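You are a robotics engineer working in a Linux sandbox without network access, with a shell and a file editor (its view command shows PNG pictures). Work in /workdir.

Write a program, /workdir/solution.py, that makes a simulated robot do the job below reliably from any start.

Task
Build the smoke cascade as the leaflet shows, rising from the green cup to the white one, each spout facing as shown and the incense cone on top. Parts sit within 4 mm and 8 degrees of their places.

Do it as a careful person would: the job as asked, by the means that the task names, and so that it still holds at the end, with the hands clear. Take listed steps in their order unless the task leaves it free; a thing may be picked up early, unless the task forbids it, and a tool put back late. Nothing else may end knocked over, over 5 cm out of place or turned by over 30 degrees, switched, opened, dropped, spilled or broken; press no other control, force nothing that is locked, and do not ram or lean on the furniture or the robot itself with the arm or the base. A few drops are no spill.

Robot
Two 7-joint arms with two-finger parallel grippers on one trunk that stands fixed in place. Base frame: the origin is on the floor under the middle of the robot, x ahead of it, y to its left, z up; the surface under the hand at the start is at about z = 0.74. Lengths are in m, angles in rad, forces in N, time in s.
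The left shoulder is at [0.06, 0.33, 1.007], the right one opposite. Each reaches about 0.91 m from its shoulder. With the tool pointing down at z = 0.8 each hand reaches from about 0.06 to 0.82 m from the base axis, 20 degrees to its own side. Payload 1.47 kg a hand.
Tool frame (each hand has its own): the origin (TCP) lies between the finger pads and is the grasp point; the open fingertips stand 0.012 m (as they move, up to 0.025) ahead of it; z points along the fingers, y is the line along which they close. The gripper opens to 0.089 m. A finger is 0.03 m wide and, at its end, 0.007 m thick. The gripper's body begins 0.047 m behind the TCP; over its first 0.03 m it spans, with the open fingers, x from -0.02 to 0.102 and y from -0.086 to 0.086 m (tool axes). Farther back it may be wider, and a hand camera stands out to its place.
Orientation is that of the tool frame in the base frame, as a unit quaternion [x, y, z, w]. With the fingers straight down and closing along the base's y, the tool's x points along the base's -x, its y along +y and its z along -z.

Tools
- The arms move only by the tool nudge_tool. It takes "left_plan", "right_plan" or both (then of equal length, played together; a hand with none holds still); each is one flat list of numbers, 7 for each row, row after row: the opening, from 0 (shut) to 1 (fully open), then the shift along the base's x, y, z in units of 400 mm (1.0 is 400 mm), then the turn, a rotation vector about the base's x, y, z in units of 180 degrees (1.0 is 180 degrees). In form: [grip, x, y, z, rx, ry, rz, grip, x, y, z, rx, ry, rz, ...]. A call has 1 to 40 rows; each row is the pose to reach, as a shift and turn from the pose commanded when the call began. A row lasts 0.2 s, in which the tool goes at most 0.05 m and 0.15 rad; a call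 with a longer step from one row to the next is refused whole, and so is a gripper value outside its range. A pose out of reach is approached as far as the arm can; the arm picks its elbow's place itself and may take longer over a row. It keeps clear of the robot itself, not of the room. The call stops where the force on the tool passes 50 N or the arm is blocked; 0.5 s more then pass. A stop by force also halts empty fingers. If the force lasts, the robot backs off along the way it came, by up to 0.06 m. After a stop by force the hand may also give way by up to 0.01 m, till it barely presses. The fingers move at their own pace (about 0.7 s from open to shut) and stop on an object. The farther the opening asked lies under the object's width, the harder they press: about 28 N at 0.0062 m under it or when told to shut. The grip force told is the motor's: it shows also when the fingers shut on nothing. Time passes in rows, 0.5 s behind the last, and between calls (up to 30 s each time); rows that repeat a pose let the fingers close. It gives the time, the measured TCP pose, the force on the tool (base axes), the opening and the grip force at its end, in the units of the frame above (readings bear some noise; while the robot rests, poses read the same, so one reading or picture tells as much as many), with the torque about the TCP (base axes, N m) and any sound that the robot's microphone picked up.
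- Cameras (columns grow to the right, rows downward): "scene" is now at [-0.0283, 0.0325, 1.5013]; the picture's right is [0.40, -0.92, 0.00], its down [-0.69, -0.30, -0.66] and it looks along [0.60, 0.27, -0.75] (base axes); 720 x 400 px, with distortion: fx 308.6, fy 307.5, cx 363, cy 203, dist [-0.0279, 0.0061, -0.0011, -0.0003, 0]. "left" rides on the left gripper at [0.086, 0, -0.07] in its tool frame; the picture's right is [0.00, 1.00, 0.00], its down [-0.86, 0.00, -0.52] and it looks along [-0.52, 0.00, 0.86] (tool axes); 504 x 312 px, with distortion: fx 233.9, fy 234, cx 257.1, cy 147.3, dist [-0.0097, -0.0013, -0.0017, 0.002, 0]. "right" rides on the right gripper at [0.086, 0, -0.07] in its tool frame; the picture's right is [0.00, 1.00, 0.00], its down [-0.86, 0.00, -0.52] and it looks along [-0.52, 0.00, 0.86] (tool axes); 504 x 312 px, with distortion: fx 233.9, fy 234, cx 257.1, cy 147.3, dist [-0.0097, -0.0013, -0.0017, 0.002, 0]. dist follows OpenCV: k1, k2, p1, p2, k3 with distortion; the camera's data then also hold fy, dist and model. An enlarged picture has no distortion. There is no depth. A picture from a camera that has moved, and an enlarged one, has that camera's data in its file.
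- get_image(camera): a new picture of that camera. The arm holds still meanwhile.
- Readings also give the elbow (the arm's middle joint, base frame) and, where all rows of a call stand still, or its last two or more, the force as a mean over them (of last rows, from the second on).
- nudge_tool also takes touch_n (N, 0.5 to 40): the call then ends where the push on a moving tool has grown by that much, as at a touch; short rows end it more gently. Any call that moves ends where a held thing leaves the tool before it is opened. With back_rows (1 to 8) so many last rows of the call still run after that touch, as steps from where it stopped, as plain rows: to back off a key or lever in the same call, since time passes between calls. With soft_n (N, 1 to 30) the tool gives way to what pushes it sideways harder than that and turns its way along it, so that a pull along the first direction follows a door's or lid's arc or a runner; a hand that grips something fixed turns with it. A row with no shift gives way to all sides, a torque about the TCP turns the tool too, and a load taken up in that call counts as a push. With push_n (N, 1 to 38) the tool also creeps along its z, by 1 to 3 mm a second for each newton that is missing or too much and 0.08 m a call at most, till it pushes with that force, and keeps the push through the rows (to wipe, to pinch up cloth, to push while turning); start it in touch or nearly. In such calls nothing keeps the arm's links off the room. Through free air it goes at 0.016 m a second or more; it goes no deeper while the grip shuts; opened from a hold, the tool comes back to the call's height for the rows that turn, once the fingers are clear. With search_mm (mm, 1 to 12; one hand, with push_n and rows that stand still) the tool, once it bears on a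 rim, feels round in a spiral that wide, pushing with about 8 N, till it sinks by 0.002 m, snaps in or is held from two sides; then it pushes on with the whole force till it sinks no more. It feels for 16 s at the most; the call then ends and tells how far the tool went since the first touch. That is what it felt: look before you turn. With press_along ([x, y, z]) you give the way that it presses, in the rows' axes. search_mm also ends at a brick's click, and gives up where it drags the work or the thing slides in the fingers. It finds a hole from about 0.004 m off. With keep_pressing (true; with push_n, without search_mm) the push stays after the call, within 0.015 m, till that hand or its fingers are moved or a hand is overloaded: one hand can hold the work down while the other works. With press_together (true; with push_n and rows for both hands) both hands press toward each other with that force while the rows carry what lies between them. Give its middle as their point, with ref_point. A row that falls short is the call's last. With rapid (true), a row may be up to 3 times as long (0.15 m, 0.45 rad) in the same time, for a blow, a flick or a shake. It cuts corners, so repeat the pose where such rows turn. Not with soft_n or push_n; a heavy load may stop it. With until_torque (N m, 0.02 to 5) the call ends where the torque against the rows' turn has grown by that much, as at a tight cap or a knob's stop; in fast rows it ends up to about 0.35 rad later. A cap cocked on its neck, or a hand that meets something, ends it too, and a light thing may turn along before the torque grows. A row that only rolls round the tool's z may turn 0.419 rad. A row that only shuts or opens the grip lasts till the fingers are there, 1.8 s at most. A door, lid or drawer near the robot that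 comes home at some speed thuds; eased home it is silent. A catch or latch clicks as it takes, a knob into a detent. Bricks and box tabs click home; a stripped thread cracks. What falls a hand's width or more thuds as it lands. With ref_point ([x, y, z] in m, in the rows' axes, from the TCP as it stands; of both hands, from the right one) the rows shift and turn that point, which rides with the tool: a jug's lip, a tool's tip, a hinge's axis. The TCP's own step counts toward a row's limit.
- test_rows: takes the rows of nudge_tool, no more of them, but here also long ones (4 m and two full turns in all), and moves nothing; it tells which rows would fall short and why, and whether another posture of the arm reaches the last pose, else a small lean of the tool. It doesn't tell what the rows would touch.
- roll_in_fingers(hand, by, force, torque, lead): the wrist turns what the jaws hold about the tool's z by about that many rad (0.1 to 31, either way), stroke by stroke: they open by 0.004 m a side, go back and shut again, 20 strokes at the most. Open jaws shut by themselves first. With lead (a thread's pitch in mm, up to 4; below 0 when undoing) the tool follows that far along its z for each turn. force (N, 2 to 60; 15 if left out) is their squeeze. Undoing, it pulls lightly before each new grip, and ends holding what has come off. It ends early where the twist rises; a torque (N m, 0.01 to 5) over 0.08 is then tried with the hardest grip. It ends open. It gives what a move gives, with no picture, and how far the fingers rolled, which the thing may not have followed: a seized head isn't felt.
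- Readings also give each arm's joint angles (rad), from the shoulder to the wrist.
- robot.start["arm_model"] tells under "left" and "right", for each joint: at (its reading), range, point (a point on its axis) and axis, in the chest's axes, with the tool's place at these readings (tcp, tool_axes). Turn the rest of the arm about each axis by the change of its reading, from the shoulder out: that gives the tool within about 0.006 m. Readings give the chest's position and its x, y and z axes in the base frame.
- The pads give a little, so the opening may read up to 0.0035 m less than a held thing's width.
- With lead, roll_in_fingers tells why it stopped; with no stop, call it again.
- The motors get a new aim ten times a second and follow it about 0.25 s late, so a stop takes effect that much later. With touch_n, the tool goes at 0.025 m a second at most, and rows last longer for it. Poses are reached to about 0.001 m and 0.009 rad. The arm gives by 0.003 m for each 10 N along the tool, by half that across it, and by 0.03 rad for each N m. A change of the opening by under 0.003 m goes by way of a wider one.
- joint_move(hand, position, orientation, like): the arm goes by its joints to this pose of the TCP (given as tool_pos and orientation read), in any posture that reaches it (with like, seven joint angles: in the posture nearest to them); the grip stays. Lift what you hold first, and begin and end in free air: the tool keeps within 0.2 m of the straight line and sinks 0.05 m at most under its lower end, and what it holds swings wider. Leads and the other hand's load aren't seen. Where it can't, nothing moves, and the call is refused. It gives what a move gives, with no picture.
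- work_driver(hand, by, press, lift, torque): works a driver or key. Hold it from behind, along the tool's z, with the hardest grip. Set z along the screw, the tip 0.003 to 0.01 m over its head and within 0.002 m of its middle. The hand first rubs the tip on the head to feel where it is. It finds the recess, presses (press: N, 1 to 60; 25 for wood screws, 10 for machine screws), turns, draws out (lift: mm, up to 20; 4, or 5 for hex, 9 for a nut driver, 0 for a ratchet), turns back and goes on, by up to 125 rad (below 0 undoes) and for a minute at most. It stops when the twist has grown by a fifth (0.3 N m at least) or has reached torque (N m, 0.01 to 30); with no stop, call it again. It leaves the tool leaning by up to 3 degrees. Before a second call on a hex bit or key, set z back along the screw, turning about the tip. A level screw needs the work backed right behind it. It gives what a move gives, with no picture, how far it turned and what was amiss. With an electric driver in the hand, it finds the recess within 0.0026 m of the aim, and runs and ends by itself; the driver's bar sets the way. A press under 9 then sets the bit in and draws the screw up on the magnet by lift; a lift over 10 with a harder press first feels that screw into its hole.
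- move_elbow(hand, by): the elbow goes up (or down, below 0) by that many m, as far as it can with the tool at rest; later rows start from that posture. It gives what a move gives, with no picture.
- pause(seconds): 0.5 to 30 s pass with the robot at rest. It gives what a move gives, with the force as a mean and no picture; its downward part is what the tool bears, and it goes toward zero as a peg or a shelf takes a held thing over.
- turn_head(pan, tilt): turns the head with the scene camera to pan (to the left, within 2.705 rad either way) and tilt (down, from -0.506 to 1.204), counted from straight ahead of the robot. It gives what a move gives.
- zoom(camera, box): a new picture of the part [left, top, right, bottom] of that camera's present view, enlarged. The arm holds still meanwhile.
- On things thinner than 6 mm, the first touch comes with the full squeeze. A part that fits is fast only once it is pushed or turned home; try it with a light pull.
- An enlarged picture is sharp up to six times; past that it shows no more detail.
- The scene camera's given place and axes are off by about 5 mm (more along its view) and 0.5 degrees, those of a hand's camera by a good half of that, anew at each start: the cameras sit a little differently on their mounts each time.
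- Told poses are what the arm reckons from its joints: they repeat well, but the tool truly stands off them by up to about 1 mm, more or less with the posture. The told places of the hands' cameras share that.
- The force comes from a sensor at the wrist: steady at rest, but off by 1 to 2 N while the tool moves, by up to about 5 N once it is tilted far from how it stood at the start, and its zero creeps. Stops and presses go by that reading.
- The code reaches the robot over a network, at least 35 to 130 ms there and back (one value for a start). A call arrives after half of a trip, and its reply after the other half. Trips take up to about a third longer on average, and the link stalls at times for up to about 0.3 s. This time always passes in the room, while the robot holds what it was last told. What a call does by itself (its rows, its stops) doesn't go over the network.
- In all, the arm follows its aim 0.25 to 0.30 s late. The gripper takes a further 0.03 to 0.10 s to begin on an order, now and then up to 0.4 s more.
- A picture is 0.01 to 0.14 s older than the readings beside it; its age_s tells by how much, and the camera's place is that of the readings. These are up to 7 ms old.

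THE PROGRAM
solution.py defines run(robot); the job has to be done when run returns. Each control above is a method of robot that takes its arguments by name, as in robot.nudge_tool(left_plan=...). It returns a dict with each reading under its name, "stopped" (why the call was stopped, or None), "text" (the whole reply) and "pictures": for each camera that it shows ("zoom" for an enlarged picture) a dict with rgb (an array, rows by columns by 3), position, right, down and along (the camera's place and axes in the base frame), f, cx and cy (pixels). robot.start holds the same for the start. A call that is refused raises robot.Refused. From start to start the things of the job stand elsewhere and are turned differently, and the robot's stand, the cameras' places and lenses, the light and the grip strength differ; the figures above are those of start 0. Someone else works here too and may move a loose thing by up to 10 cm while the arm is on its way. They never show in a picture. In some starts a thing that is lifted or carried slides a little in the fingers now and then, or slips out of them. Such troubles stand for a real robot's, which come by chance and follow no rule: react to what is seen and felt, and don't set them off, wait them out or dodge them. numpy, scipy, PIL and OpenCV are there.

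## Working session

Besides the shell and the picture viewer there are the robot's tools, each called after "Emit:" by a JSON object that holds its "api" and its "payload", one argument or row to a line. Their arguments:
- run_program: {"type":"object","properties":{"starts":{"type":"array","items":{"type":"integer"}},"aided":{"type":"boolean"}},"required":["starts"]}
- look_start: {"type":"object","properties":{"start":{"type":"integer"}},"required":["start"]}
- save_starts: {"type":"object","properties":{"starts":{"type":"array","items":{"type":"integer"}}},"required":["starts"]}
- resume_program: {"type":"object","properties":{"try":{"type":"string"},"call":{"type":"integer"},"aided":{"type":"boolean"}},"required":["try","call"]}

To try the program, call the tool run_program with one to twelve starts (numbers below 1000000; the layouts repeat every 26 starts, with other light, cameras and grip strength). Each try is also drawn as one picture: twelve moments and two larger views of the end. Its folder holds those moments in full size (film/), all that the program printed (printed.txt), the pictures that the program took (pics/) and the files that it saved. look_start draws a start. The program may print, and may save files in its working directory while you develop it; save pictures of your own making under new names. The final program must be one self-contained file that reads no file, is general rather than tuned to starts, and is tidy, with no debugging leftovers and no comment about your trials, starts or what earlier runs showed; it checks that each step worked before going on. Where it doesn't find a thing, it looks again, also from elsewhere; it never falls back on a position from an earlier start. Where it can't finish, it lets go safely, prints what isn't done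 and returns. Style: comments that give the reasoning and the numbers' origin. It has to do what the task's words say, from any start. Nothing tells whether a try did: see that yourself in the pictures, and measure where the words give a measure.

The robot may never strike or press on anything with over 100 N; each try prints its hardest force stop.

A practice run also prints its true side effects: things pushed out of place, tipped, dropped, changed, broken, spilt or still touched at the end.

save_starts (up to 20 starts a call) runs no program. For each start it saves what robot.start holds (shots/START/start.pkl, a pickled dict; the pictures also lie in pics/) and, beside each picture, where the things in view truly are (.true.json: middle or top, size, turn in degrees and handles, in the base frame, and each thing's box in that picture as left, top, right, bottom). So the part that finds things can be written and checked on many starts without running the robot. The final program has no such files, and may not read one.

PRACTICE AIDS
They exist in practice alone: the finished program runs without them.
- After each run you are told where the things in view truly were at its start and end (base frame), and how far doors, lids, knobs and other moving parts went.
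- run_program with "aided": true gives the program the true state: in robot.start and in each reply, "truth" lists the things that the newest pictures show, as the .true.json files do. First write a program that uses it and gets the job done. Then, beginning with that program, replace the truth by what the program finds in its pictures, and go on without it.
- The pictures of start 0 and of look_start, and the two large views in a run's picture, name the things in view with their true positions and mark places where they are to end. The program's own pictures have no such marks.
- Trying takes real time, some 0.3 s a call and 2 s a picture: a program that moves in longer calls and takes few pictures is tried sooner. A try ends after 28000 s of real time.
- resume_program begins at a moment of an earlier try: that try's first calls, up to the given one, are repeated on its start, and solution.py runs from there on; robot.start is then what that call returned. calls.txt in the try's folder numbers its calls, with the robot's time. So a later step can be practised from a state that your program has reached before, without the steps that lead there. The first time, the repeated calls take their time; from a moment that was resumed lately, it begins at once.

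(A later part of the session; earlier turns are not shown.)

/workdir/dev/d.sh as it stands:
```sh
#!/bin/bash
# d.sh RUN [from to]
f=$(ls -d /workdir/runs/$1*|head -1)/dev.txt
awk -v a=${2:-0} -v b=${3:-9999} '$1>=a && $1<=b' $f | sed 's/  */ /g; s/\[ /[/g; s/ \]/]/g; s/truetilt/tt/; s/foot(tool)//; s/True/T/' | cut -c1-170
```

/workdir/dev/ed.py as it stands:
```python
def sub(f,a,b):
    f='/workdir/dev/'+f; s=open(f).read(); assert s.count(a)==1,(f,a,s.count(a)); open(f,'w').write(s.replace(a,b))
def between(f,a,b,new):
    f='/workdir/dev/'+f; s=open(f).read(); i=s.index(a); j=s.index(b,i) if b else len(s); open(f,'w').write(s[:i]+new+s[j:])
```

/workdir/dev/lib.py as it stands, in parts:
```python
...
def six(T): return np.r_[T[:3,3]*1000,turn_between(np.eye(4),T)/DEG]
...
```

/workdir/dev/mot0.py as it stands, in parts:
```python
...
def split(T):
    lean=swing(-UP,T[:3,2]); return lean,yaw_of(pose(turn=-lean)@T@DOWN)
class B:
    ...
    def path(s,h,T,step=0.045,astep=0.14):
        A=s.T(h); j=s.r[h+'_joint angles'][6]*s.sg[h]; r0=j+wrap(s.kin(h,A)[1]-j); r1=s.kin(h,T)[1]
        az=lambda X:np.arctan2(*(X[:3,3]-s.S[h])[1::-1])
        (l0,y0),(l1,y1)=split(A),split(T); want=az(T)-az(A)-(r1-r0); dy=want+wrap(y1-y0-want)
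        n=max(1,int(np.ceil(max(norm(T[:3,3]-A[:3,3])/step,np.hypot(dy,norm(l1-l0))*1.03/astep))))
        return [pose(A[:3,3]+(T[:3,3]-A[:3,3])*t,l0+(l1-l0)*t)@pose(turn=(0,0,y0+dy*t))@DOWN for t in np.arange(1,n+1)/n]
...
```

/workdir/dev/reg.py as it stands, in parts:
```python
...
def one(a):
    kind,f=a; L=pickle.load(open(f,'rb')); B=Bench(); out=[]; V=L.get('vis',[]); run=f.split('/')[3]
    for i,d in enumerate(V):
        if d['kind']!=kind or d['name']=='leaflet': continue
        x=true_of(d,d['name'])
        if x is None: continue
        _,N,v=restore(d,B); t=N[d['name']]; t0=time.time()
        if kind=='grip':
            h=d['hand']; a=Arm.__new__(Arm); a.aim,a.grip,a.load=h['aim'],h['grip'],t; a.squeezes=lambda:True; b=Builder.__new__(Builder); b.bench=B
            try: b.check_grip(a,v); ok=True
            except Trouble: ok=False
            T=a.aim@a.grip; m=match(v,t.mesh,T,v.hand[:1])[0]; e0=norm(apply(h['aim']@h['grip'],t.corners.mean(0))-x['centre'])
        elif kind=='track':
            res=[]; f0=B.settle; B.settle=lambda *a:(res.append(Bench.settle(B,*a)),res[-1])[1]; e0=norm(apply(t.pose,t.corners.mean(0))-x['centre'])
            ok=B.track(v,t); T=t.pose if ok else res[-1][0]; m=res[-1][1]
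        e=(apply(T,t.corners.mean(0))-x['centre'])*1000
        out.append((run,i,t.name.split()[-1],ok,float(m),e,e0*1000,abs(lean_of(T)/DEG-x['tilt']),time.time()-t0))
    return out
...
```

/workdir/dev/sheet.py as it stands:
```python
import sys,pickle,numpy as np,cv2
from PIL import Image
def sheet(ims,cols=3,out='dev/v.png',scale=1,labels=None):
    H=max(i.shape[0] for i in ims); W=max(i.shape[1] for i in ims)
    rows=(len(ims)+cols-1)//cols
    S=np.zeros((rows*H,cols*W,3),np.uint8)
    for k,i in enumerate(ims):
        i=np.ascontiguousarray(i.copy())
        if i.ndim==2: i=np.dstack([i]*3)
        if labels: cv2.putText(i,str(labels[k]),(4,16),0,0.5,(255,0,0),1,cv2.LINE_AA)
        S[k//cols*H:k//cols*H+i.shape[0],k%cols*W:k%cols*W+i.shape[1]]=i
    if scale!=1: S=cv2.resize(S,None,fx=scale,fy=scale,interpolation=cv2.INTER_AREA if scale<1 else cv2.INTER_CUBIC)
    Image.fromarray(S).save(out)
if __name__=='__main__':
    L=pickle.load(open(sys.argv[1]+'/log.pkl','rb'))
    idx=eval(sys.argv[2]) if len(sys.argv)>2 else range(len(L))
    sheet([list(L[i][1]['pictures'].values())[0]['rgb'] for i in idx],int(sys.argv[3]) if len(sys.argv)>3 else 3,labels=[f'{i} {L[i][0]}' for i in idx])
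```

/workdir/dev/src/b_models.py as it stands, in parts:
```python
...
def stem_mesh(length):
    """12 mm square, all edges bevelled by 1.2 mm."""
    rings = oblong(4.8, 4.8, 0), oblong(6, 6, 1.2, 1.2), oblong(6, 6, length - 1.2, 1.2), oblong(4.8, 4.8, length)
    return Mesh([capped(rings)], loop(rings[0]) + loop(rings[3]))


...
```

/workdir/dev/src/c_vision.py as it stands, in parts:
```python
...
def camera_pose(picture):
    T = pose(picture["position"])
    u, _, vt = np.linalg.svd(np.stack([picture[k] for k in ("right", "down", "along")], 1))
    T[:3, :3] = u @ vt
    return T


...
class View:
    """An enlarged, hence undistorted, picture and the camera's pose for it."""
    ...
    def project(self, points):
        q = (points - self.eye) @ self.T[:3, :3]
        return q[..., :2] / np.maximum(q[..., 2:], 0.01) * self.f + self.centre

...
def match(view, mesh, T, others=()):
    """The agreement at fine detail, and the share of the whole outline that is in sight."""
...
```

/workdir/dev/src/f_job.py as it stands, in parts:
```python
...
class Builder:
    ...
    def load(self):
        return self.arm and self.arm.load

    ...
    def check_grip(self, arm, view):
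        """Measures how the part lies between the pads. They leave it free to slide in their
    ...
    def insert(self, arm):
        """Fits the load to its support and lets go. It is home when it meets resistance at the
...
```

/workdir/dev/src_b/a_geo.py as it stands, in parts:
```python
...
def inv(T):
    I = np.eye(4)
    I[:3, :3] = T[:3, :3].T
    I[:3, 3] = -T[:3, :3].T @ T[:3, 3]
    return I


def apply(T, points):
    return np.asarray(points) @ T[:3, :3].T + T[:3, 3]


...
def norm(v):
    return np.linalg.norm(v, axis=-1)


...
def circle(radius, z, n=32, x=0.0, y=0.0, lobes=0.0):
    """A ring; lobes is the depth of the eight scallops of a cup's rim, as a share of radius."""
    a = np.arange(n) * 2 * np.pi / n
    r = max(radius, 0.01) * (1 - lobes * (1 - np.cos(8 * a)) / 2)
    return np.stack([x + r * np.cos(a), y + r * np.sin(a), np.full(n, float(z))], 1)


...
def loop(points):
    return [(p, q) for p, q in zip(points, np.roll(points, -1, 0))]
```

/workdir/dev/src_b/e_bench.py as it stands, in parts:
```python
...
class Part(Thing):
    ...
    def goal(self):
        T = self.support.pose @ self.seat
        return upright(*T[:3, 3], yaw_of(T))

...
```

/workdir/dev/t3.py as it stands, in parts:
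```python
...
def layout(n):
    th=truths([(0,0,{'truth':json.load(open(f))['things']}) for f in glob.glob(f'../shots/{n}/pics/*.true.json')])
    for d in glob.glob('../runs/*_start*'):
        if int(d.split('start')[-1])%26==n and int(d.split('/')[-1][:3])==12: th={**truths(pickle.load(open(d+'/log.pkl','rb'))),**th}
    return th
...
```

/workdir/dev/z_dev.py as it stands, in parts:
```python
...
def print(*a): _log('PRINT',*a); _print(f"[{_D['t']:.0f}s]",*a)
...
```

View /workdir/dev/v.png

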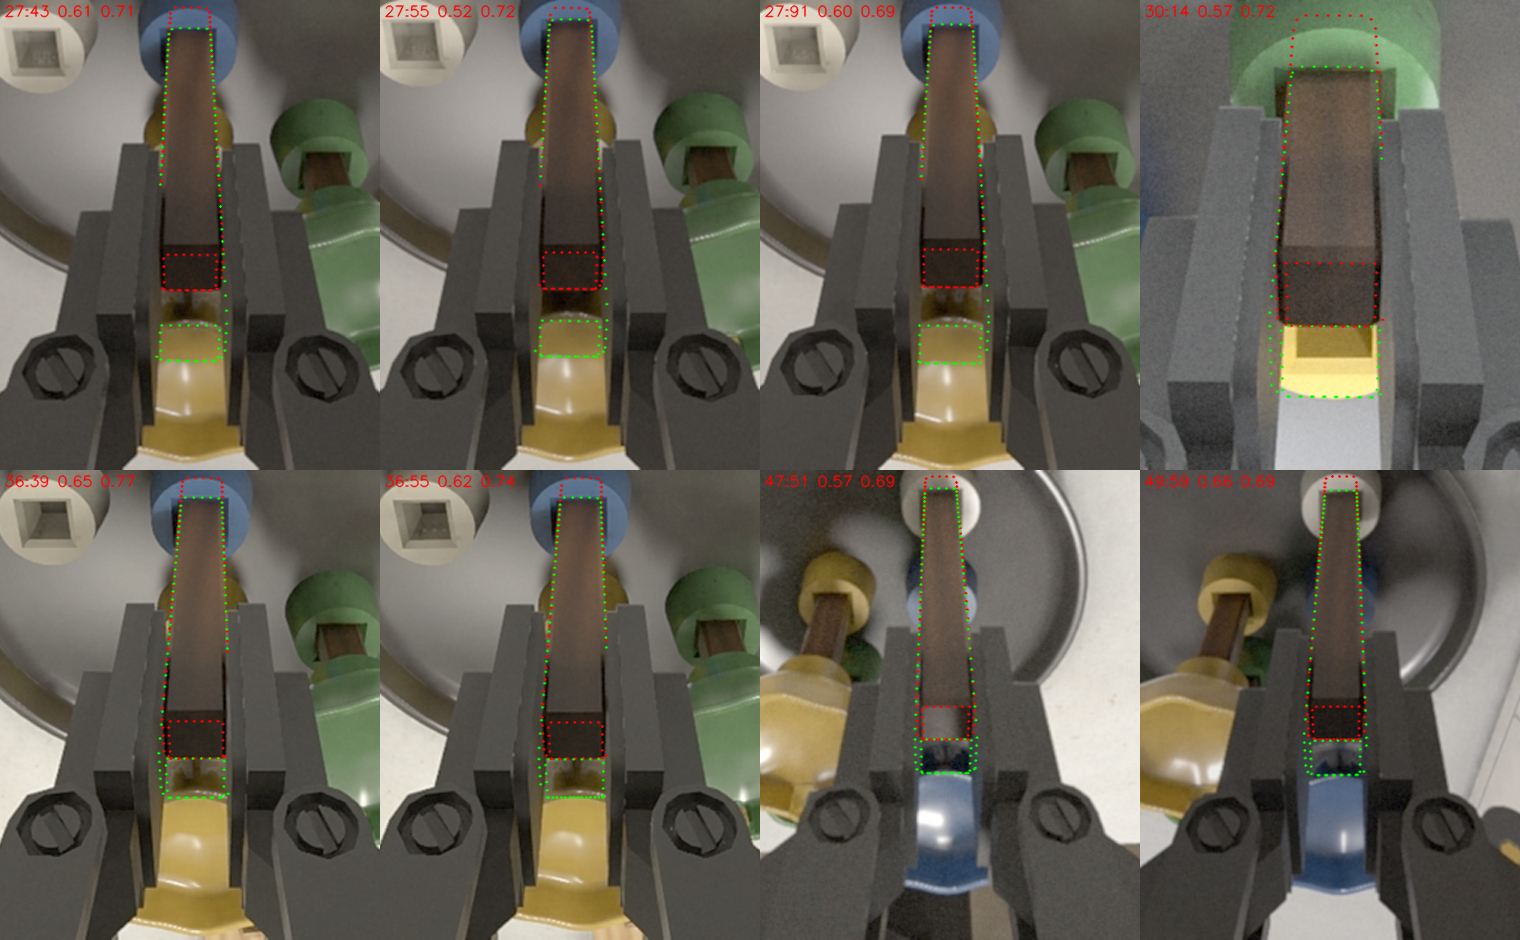

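```bash
cd /workdir/dev; python3 - <<'E'
from ed import *
sub('reg.py',"""            try: b.check_grip(a,v); ok=True""","""            if t.support.pose is not None and norm((a.aim@a.grip-t.goal())[:3,3])<0.008: v.hand.insert(0,(t.support.mesh,t.support.pose)); seat='_seated'
            else: seat=''
            try: b.check_grip(a,v); ok=True""")
sub('reg.py',"m=match(v,t.mesh,T,v.hand[:1])[0]","m=match(v,t.mesh,T,v.hand[:-1])[0]")
sub('reg.py',"t.name.split()[-1],ok","t.name.split()[-1]+(seat if kind=='grip' else ''),ok")
E
python3 reg.py grip 020 021 022 023 024 025
python3 - <<'E'
from ed import *
sub('src/b_models.py',"loop(rings[0]) + loop(rings[3])","loop(rings[1]) + loop(rings[2])")
E
python3 reg.py grip 020 021 022 023 024 025 | grep -A2 stem
```

```text
collar 12 m [0.62 0.63 0.67 0.74] err [1.24 2.75] lean [0.77 0.89] t 0.13 rejected 0
   bad: 
   fixed: 
collar_seated 12 m [0.61 0.63 0.67 0.72] err [1.36 2.89] lean [1.43 2.53] t 0.56 rejected 0
   bad: 
   fixed: 
cone 12 m [0.66 0.68 0.71 0.76] err [1.66 2.75] lean [1.1  1.48] t 0.14 rejected 0
   bad: 
   fixed: 
cone_seated 12 m [0.83 0.83 0.84 0.86] err [1.72 2.84] lean [1.22 1.53] t 0.14 rejected 0
   bad: 
   fixed: 
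cup 84 m [0.58 0.61 0.64 0.72] err [1.7  2.81] lean [1.7  2.72] t 0.61 rejected 0
   bad: 
   fixed: 
cup_seated 72 m [0.59 0.63 0.65 0.74] err [1.53 2.74] lean [1.47 1.92] t 0.6 rejected 0
   bad: 
   fixed: 
stem 158 m [0.64 0.67 0.68 0.75] err [1.84 2.85] lean [  1.61 179.89] t 0.12 rejected 0
   bad: 21/44:16!(0.77,2>5) 24/48:40!(0.70,8>8) 24/48:42!(0.69,8>8) 24/48:44!(0.70,8>8) 24/48:46!(0.71,8>7) 25/27:121!(0.66,13>12) 25/27:123!(0.66,12>12) 25/27:125!(0.67,12>12) 25/27:127!(0.66,13>13) 25/27:129!(0.66,13>12) 25/36:16!(0.70,7>5) 25/36:18!(0.70,6>6)
   fixed: 
stem_seated 119 m [0.47 0.56 0.62 0.7 ] err [1.55 2.74] lean [  2.83 179.32] t 0.84 rejected 0
   bad: 20/27:49!(0.74,4>14) 20/27:58!(0.71,2>14) 20/27:61!(0.72,2>13) 20/27:100!(0.70,3>16) 20/36:48!(0.77,2>9) 20/36:55!(0.74,2>9) 20/36:58!(0.73,2>9) 21/41:58!(0.66,2>8) 24/48:48!(0.65,8>5) 25/36:20!(0.77,5>6)
   fixed: 
stem 159 m [0.56 0.65 0.7  0.78] err [1.8  2.86] lean [  1.61 179.9 ] t 0.13 rejected 0
   bad: 24/48:40!(0.71,8>8) 24/48:42!(0.71,8>8) 24/48:44!(0.70,8>8) 24/48:46!(0.72,8>7) 25/27:121!(0.66,13>12) 25/27:123!(0.65,12>12) 25/27:125!(0.67,12>12) 25/27:127!(0.66,13>13) 25/27:129!(0.66,13>12) 25/36:16!(0.65,7>5) 25/36:18!(0.70,6>6)
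   fixed: 
stem_seated 126 m [0.45 0.54 0.59 0.75] err [1.71 2.8 ] lean [  2.25 179.81] t 0.91 rejected 0
   bad: 24/45:26!(0.76,3>5) 24/48:48!(0.59,8>5) 25/36:20!(0.81,5>6)
   fixed: 
```

```bash
cd /workdir/dev; time python3 reg.py track 021 024 025 | cut -c1-900
```

```text
Still running in the background as job /tmp/bash_jobs.1000/e95933becc90 (pid 5574).
```

```bash
ls /tmp/bash_jobs.1000/e95933becc90; cat /tmp/bash_jobs.1000/e95933becc90/stdout; cat /tmp/bash_jobs.1000/e95933becc90/stderr; ps aux | grep reg.py | head
```

```text
pid
rc
stderr
stdout
waiter
basin 267 m [0.21 0.46 0.58 0.76] err [1.54 3.18] lean [0. 0.] t 2.82 rejected 6
   bad: 21/48:30!(0.61,5>5) 24/45:40(0.15,2>7) 24/48:35!(0.58,1>5) 24/48:37!(0.48,5>5) 24/48:39!(0.51,5>5) 24/48:41!(0.61,5>5) 24/48:47!(0.58,4>5) 24/48:75!(0.30,4>5)
collar 72 m [0.3  0.54 0.73 0.87] err [1.3  2.21] lean [0. 0.] t 3.4 rejected 1
   bad: 21/41:75(0.36,20>20) 21/41:77(0.34,20>20) 21/41:79(0.32,20>20) 21/41:81(0.31,20>21) 21/41:82(0.24,21>22) 21/41:83(0.32,21>20) 21/41:85(0.34,20>20) 21/41:87(0.34,20>20)
cone 40 m [0.65 0.66 0.68 0.9 ] err [1.56 2.87] lean [0. 0.] t 0.17 rejected 0
   bad: 21/41:11!(0.90,4>6)
cup 248 m [0.36 0.58 0.67 0.77] err [1.25 2.47] lean [0. 0.] t 1.01 rejected 2
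   bad: 21/37:45(0.11,85>75) 21/37:46(0.02,85>85) 21/37:47(0.02,85>63) 21/38:17(0.11,52>56) 21/38:18(0.07,52>51) 21/38:19(0.04,52>65) 24/40:56(0.15,65>50) 24/40:57(0.06,84>53) 24/40:58(0.10,84>49) 24/41:22(0.06,92>106) 24/41:23(0.09,92>61) 24/41:24(0.13,92>72) 24/48:61(0.16,67>49) 24/48:62(0.21,67>50) 24/48:63(0.17,67>69) 24/48:67!(0.75,4>5) 25/27:26(0.24,20>22)
holder 19 m [0.76 0.77 0.81 0.85] err [1.43 2.1 ] lean [0. 0.] t 1.51 rejected 0
   bad: 
stem 214 m [0.16 0.43 0.6  0.76] err [1.61 2.95] lean [  1. 180.] t 1.79 rejected 2
   bad: 25/27:91(0.13,67>72) 25/27:92(0.21,67>77) 25/36:15!(0.58,4>6)

real	14m36.152s
user	28m59.087s
sys	0m1.764s
agent     5807  0.0  0.0   4320  2676 ?        S    23:36   0:00 grep reg.py
```

```bash
cd /workdir/dev; ls ../shots | tr '\n' ' '; ls ../shots/19 ../shots/19/pics; cat t3.py; ./d.sh 025_start45 | grep -E 'STOP|MOVEFAIL' | head; python3 - <<'E'
from lib import *
import os
ims=[];lab=[]
for s in (1,2,6,13,19,21):
    for k in (s,s+26):
        f=f'/workdir/shots/{k}/pics/000_scene.png'
        if os.path.exists(f): ims.append(cv2.imread(f)[...,::-1]); lab.append(str(k)); break
sheet(ims,2,'/workdir/dev/v.png',labels=lab)
E
```

```text
0 1 10 11 12 13 14 15 16 17 18 19 2 20 21 22 23 24 25 3 4 5 6 7 8 9 ../shots/19:
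pics
start.pkl

../shots/19/pics:
000_left.json
000_left.png
000_left.true.json
000_right.json
000_right.png
000_right.true.json
000_scene.json
000_scene.png
000_scene.true.json
# planner on the true layouts
from t2 import *
def layout(n):
    th=truths([(0,0,{'truth':json.load(open(f))['things']}) for f in glob.glob(f'../shots/{n}/pics/*.true.json')])
    for d in glob.glob('../runs/*_start*'):
        if int(d.split('start')[-1])%26==n and int(d.split('/')[-1][:3])==12: th={**truths(pickle.load(open(d+'/log.pkl','rb'))),**th}
    return th
if __name__=='__main__':
  for n in eval(sys.argv[1]):
    th=layout(n); b=Builder(type('R',(),{'start':pickle.load(open(f'../shots/{n}/start.pkl','rb'))})); B=b.bench
    for a in b.arms: a.aim=a.rest
    if 'stem holder' not in th and 'short stem' in th and 'long stem' in th: T=th['short stem'].copy(); T[:3,3]=(T[:3,3]+th['long stem'][:3,3])/2-[0,0,0.008]; th['stem holder']=T
    for t in B.things:
        if t.name in th: t.pose,t.doubt=th[t.name],(0.5*MM if t is not B.leaflet else 2*MM)
    b.spots=[t.middle() for t in B.known([B.leaflet])]; out=[]; t0=time.time()
    for p in B.parts:
        if p.pose is None: out.append('?')
        else:
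            c=b.plan_move(p,p.pose,p.goal(),True)[0]
            try:
                arm,start,hold,stop=b.plan(p); b.arm=arm; out.append(f"{arm.side[0]}{c:.0f}t{lean_of(hold@DOWN)/DEG:.0f}"+('S' if stop is not None else ''))
            except Trouble: out.append('FAIL')
        p.pose,p.on,p.doubt=p.goal(),p.support,0.5*MM
    print(n,'L' if B.leaflet.pose is not None else '-',' '.join(f'{o:9}' for o in out),round(time.time()-t0))
1101.3 #602 STOP stopped in row 4 (left hand): the force on the tool passed its limit at 50 N (the readings are from after the stop); the commanded pose is now the measur
1102.8 #603 MOVEFAIL [392.1 994.2 922.4 -118. 118. 17.8] [390.4 988.1 921.4 -119.3 119. 16.8] [-0.883, 0.873, -0.347, 1.004, 0.15, 1.059, -2.705] (np.float64(0.0301125934
1132.6 #614 STOP stopped in row 10 (left hand): the force on the tool passed its limit at 50 N (the readings are from after the stop); the commanded pose is now the measu
1134.2 #615 MOVEFAIL [469.4 935.1 921.7 -118. -118. -17.8] [415.1 953. 921.1 44.1 166.9 23.5] [-0.52, 0.904, -0.911, 1.223, 0.833, 1.066, 1.18] (np.float64(0.036944183684
1146.3 #619 MOVEFAIL [394.4 998.3 922.5 -140.6 -94. -21.3] [354.4 998.4 916.6 -134.1 -104.9 -28.6] [-0.705, 0.85, -0.733, 1.253, 0.733, 0.92, -0.197] (np.float64(0.033473
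1148.3 #620 STOP stopped in row 6 (left hand): the force on the tool passed its limit at 65 N (the readings are from after the stop); the commanded pose is now the measur
1149.8 #621 MOVEFAIL [317.8 995.8 940.3 -31.8 159.9 4.8] [400.6 983.8 930.9 114.6 134.2 29.7] [-0.705, 0.883, -0.73, 1.122, 0.763, 1.049, 0.279] (np.float64(0.03800213278
```

View /workdir/dev/v.png

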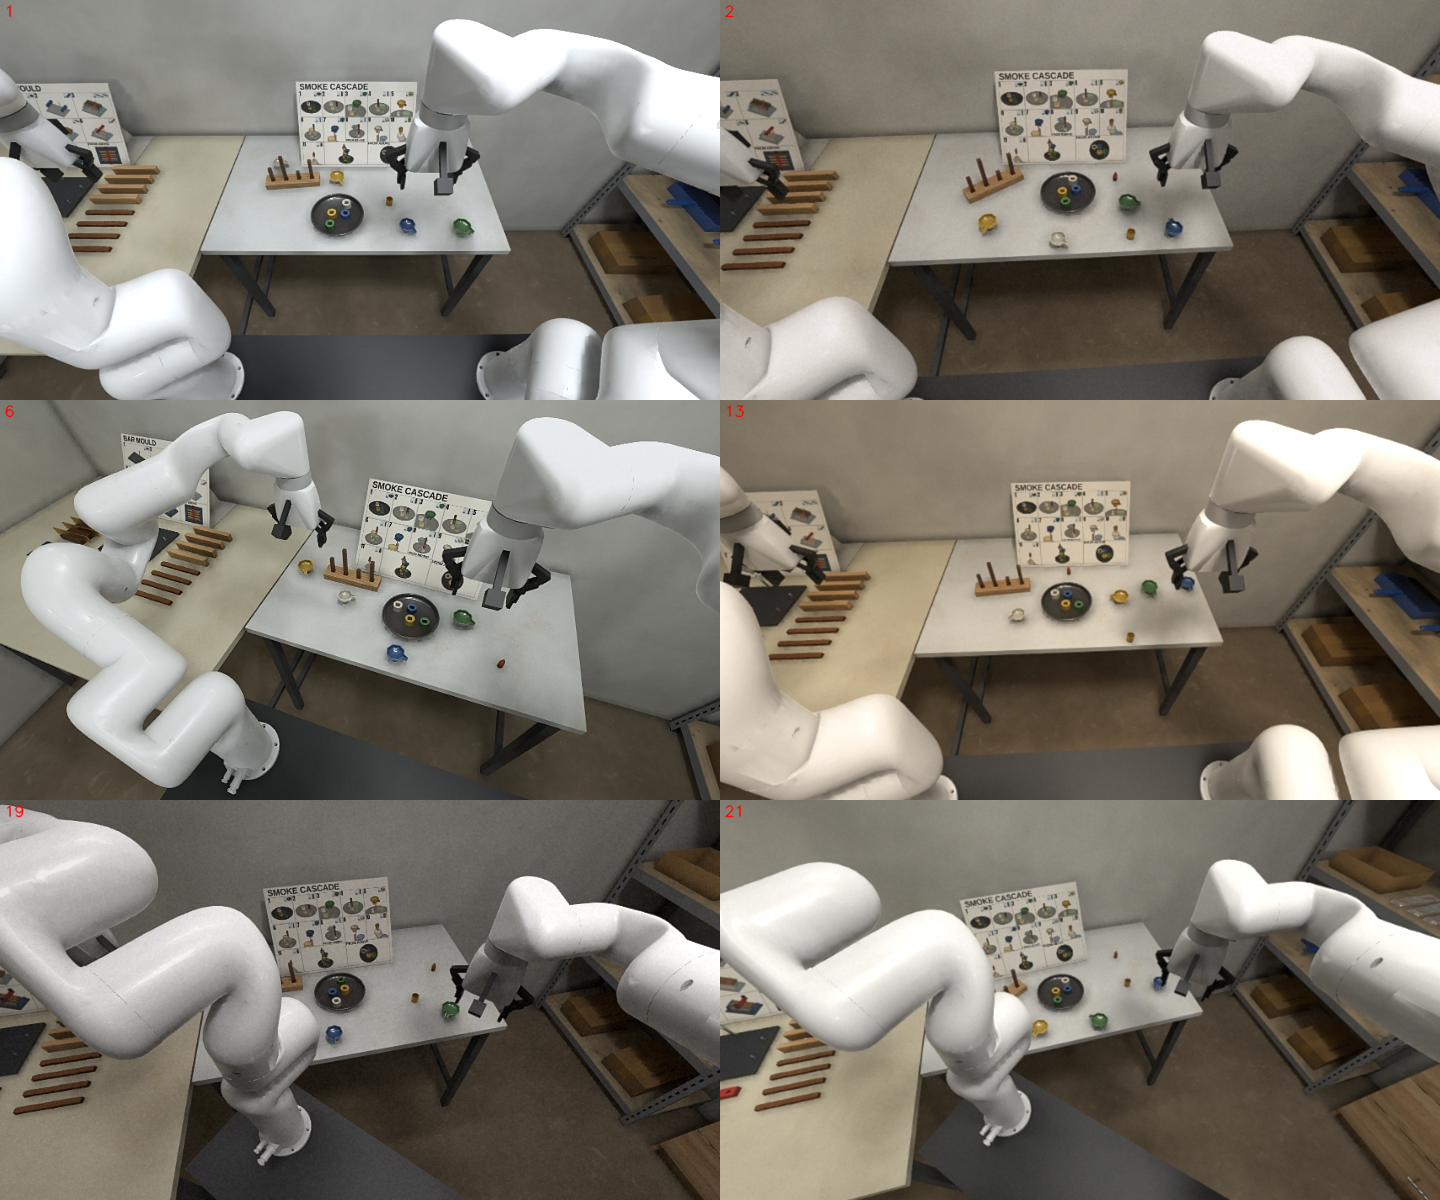

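```bash
cd /workdir/dev; cat t2.py | head -30; cat > t4.py <<'E'
from t3 import *
for n in range(26):
    th=layout(n)
    if 'leaflet' not in th: print(n,'no leaflet',list(th)[:20]); continue
    P=np.array([apply(inv(th['leaflet']),T[:3,3]) for k,T in th.items() if k!='leaflet'])*1000
    print(n,six(th['leaflet'])[[0,1,5]].round(),len(P),P.min(0)[:2].round(),P.max(0)[:2].round(), 'basin',(apply(inv(th['leaflet']),th['basin'][:3,3])*1000)[:2].round())
E
python3 t4.py
```

```text
from lib import *
NAMES={'black basin':'basin','brass cone collar':'collar'}
def truths(L):
    th={}
    for k,a,r in L:
        for t in r.get('truth',[]):
            n=NAMES.get(t['name'],t['name'].replace(' spouted',''))
            c=np.array(t['centre']); y=t['yaw']*DEG
            if 'cup' in n: c=c-0.006*np.array([np.cos(y),np.sin(y),0])
            if n=='leaflet': y+=np.pi/2; c=c-0.09*np.array([np.cos(y),np.sin(y),0])
            th[n]=upright(c[0],c[1],t['foot_top_z'][0],y)
    return th
if __name__=='__main__':
  st={}
  for n in (26,28,32,33,35,39,42,45,47,49,50,29):
    L=load(f'012_start{n}'); Z=[r for k,a,r in L if k=='zoom' and a['camera']=='scene']; th=truths(L)
    V=[View(pic(r),camera_pose(pic(r))) for r in Z]; B=Bench(); ims=[]
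    for t in [B.basin,B.leaflet,B.holder,*B.cups,B.collar,B.cone]:
        t0=time.time(); out=[]
        for v in (V[1:2] if t.radius>0.08 else V[2:]):
            for T,s in itertools.islice(B.candidates(v,t,th['basin'][:3,3],0.55),3):
                T,m,share=B.settle(v,t,T,2*t.step,np.pi if t.radius<0.05 else 0.3 if t is B.basin else 0.06)
                out.append((m*min(1,share/0.7),s,T,tint(v,t,T,B.blockers(v,t,T)),share))
        out.sort(key=lambda o:-o[0])
        if t.name not in th: th[t.name]=out[0][2]
        good=[o for o in out if norm((o[2]-th[t.name])[:2,3])<0.03]; bad=[o for o in out if norm((o[2]-th[t.name])[:2,3])>=0.03]
        if good: B.set(t,good[0][2],0.01)
        g=good[0] if good else None
        st.setdefault(t.name,[]).append((n,g and np.r_[g[0],g[1],g[3],(g[2]-th[t.name])[:2,3]*1000,wrap(yaw_of(g[2])-yaw_of(th[t.name]),t.period or 1e-9)/DEG],bad and np.r_[bad[0][0],bad[0][1],bad[0][3]],time.time()-t0))
    if n in (26,50): sheet([draw(v,[(t.mesh,t.pose) for t in B.known()]) for v in V[1:5]],2,'v.png' if n==26 else 'v2.png')
0 [710.  80.   4.] 12 [-286. -321.] [ 39. 373.] basin [-126.   39.]
1 no leaflet ['basin', 'shortest stem', 'green cup', 'short stem', 'yellow cup', 'long stem', 'blue cup', 'longest stem', 'white cup', 'collar', 'incense cone', 'raw paste bar', 'wooden punch']
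2 no leaflet ['basin', 'shortest stem', 'green cup', 'short stem', 'yellow cup', 'long stem', 'blue cup', 'longest stem', 'white cup', 'collar', 'incense cone', 'raw paste bar', 'wooden punch']
3 [712. -71.   1.] 13 [-341. -288.] [-65. 922.] basin [-110.   86.]
4 no leaflet ['basin', 'shortest stem', 'green cup', 'short stem', 'yellow cup', 'long stem', 'blue cup', 'longest stem', 'white cup', 'collar', 'incense cone', 'raw paste bar', 'wooden punch']
5 no leaflet ['basin', 'shortest stem', 'green cup', 'short stem', 'yellow cup', 'long stem', 'blue cup', 'longest stem', 'white cup', 'collar', 'incense cone', 'raw paste bar', 'wooden punch']
6 [696. 101.  -1.] 14 [-292. -300.] [111. 792.] basin [-147.  -27.]
7 no leaflet ['basin', 'shortest stem', 'green cup', 'short stem', 'yellow cup', 'long stem', 'blue cup', 'longest stem', 'white cup', 'collar', 'incense cone', 'raw paste bar']
8 [720.  83.   1.] 12 [-342. -432.] [-49. 327.] basin [-156. -117.]
9 no leaflet ['basin', 'shortest stem', 'green cup', 'short stem', 'yellow cup', 'long stem', 'blue cup', 'longest stem', 'white cup', 'collar', 'incense cone', 'raw paste bar', 'wooden punch']
10 [618.   1.  -2.] 12 [-311. -310.] [ 64. 344.] basin [-121.  -14.]
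11 no leaflet ['basin', 'shortest stem', 'green cup', 'short stem', 'yellow cup', 'long stem', 'blue cup', 'longest stem', 'white cup', 'collar', 'incense cone', 'raw paste bar', 'wooden punch']
12 no leaflet ['basin', 'shortest stem', 'green cup', 'short stem', 'yellow cup', 'long stem', 'blue cup', 'longest stem', 'white cup', 'collar', 'incense cone', 'raw paste bar']
13 no leaflet ['basin', 'shortest stem', 'green cup', 'short stem', 'yellow cup', 'long stem', 'blue cup', 'longest stem', 'white cup', 'collar', 'incense cone', 'raw paste bar', 'wooden punch']
14 no leaflet ['basin', 'shortest stem', 'green cup', 'short stem', 'yellow cup', 'long stem', 'blue cup', 'longest stem', 'white cup', 'collar', 'incense cone', 'stem holder']
15 no leaflet ['basin', 'shortest stem', 'green cup', 'short stem', 'yellow cup', 'long stem', 'blue cup', 'longest stem', 'white cup', 'collar', 'incense cone', 'raw paste bar']
16 no leaflet ['basin', 'shortest stem', 'green cup', 'short stem', 'yellow cup', 'long stem', 'blue cup', 'longest stem', 'white cup', 'collar', 'incense cone', 'stem holder', 'raw paste bar', 'wooden punch']
17 no leaflet ['basin', 'shortest stem', 'green cup', 'short stem', 'yellow cup', 'long stem', 'blue cup', 'longest stem', 'white cup', 'collar', 'incense cone', 'raw paste bar']
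18 no leaflet ['basin', 'shortest stem', 'green cup', 'short stem', 'yellow cup', 'long stem', 'blue cup', 'longest stem', 'white cup', 'collar', 'incense cone']
19 [594. 565.  44.] 12 [-303. -347.] [-55. 307.] basin [-126.    7.]
20 [724.  65.   0.] 12 [-296. -368.] [-56. 334.] basin [-122. -142.]
21 no leaflet ['basin', 'shortest stem', 'green cup', 'short stem', 'yellow cup', 'long stem', 'blue cup', 'longest stem', 'white cup', 'collar', 'incense cone', 'stem holder', 'raw paste bar', 'wooden punch']
22 no leaflet ['basin', 'shortest stem', 'green cup', 'short stem', 'yellow cup', 'long stem', 'blue cup', 'longest stem', 'white cup', 'collar', 'incense cone', 'raw paste bar', 'wooden punch']
23 no leaflet ['basin', 'shortest stem', 'green cup', 'short stem', 'yellow cup', 'long stem', 'blue cup', 'longest stem', 'white cup', 'collar', 'incense cone', 'raw paste bar']
24 [822.  26.  -1.] 14 [-278. -391.] [-13. 816.] basin [-237.   18.]
25 no leaflet ['basin', 'shortest stem', 'green cup', 'short stem', 'yellow cup', 'long stem', 'blue cup', 'longest stem', 'white cup', 'collar', 'incense cone']
```

```bash
cd /workdir/dev; cat > t5.py <<'E'
from t3 import *
ims=[];lab=[]
for n in (0,3,6,10,19,24):
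    th=layout(n); p=pickle.load(open(f'../shots/{n}/start.pkl','rb'))['pictures']['scene']; v=View(p,camera_pose(p)); im=np.ascontiguousarray(p['rgb'])
    for x,c in((0.15,(255,0,0)),(0.25,(0,0,255)),(-0.4,(0,255,0))):
        for y in np.arange(-0.5,0.51,0.05):
            cv2.circle(im,tuple(v.project(apply(th['leaflet'],[x,y,0])).round().astype(int)),2,c,-1)
    ims.append(im); lab.append(str(n))
sheet(ims,2,'/workdir/dev/v.png',labels=lab)
E
python3 t5.py
```

```text
(no output)
```

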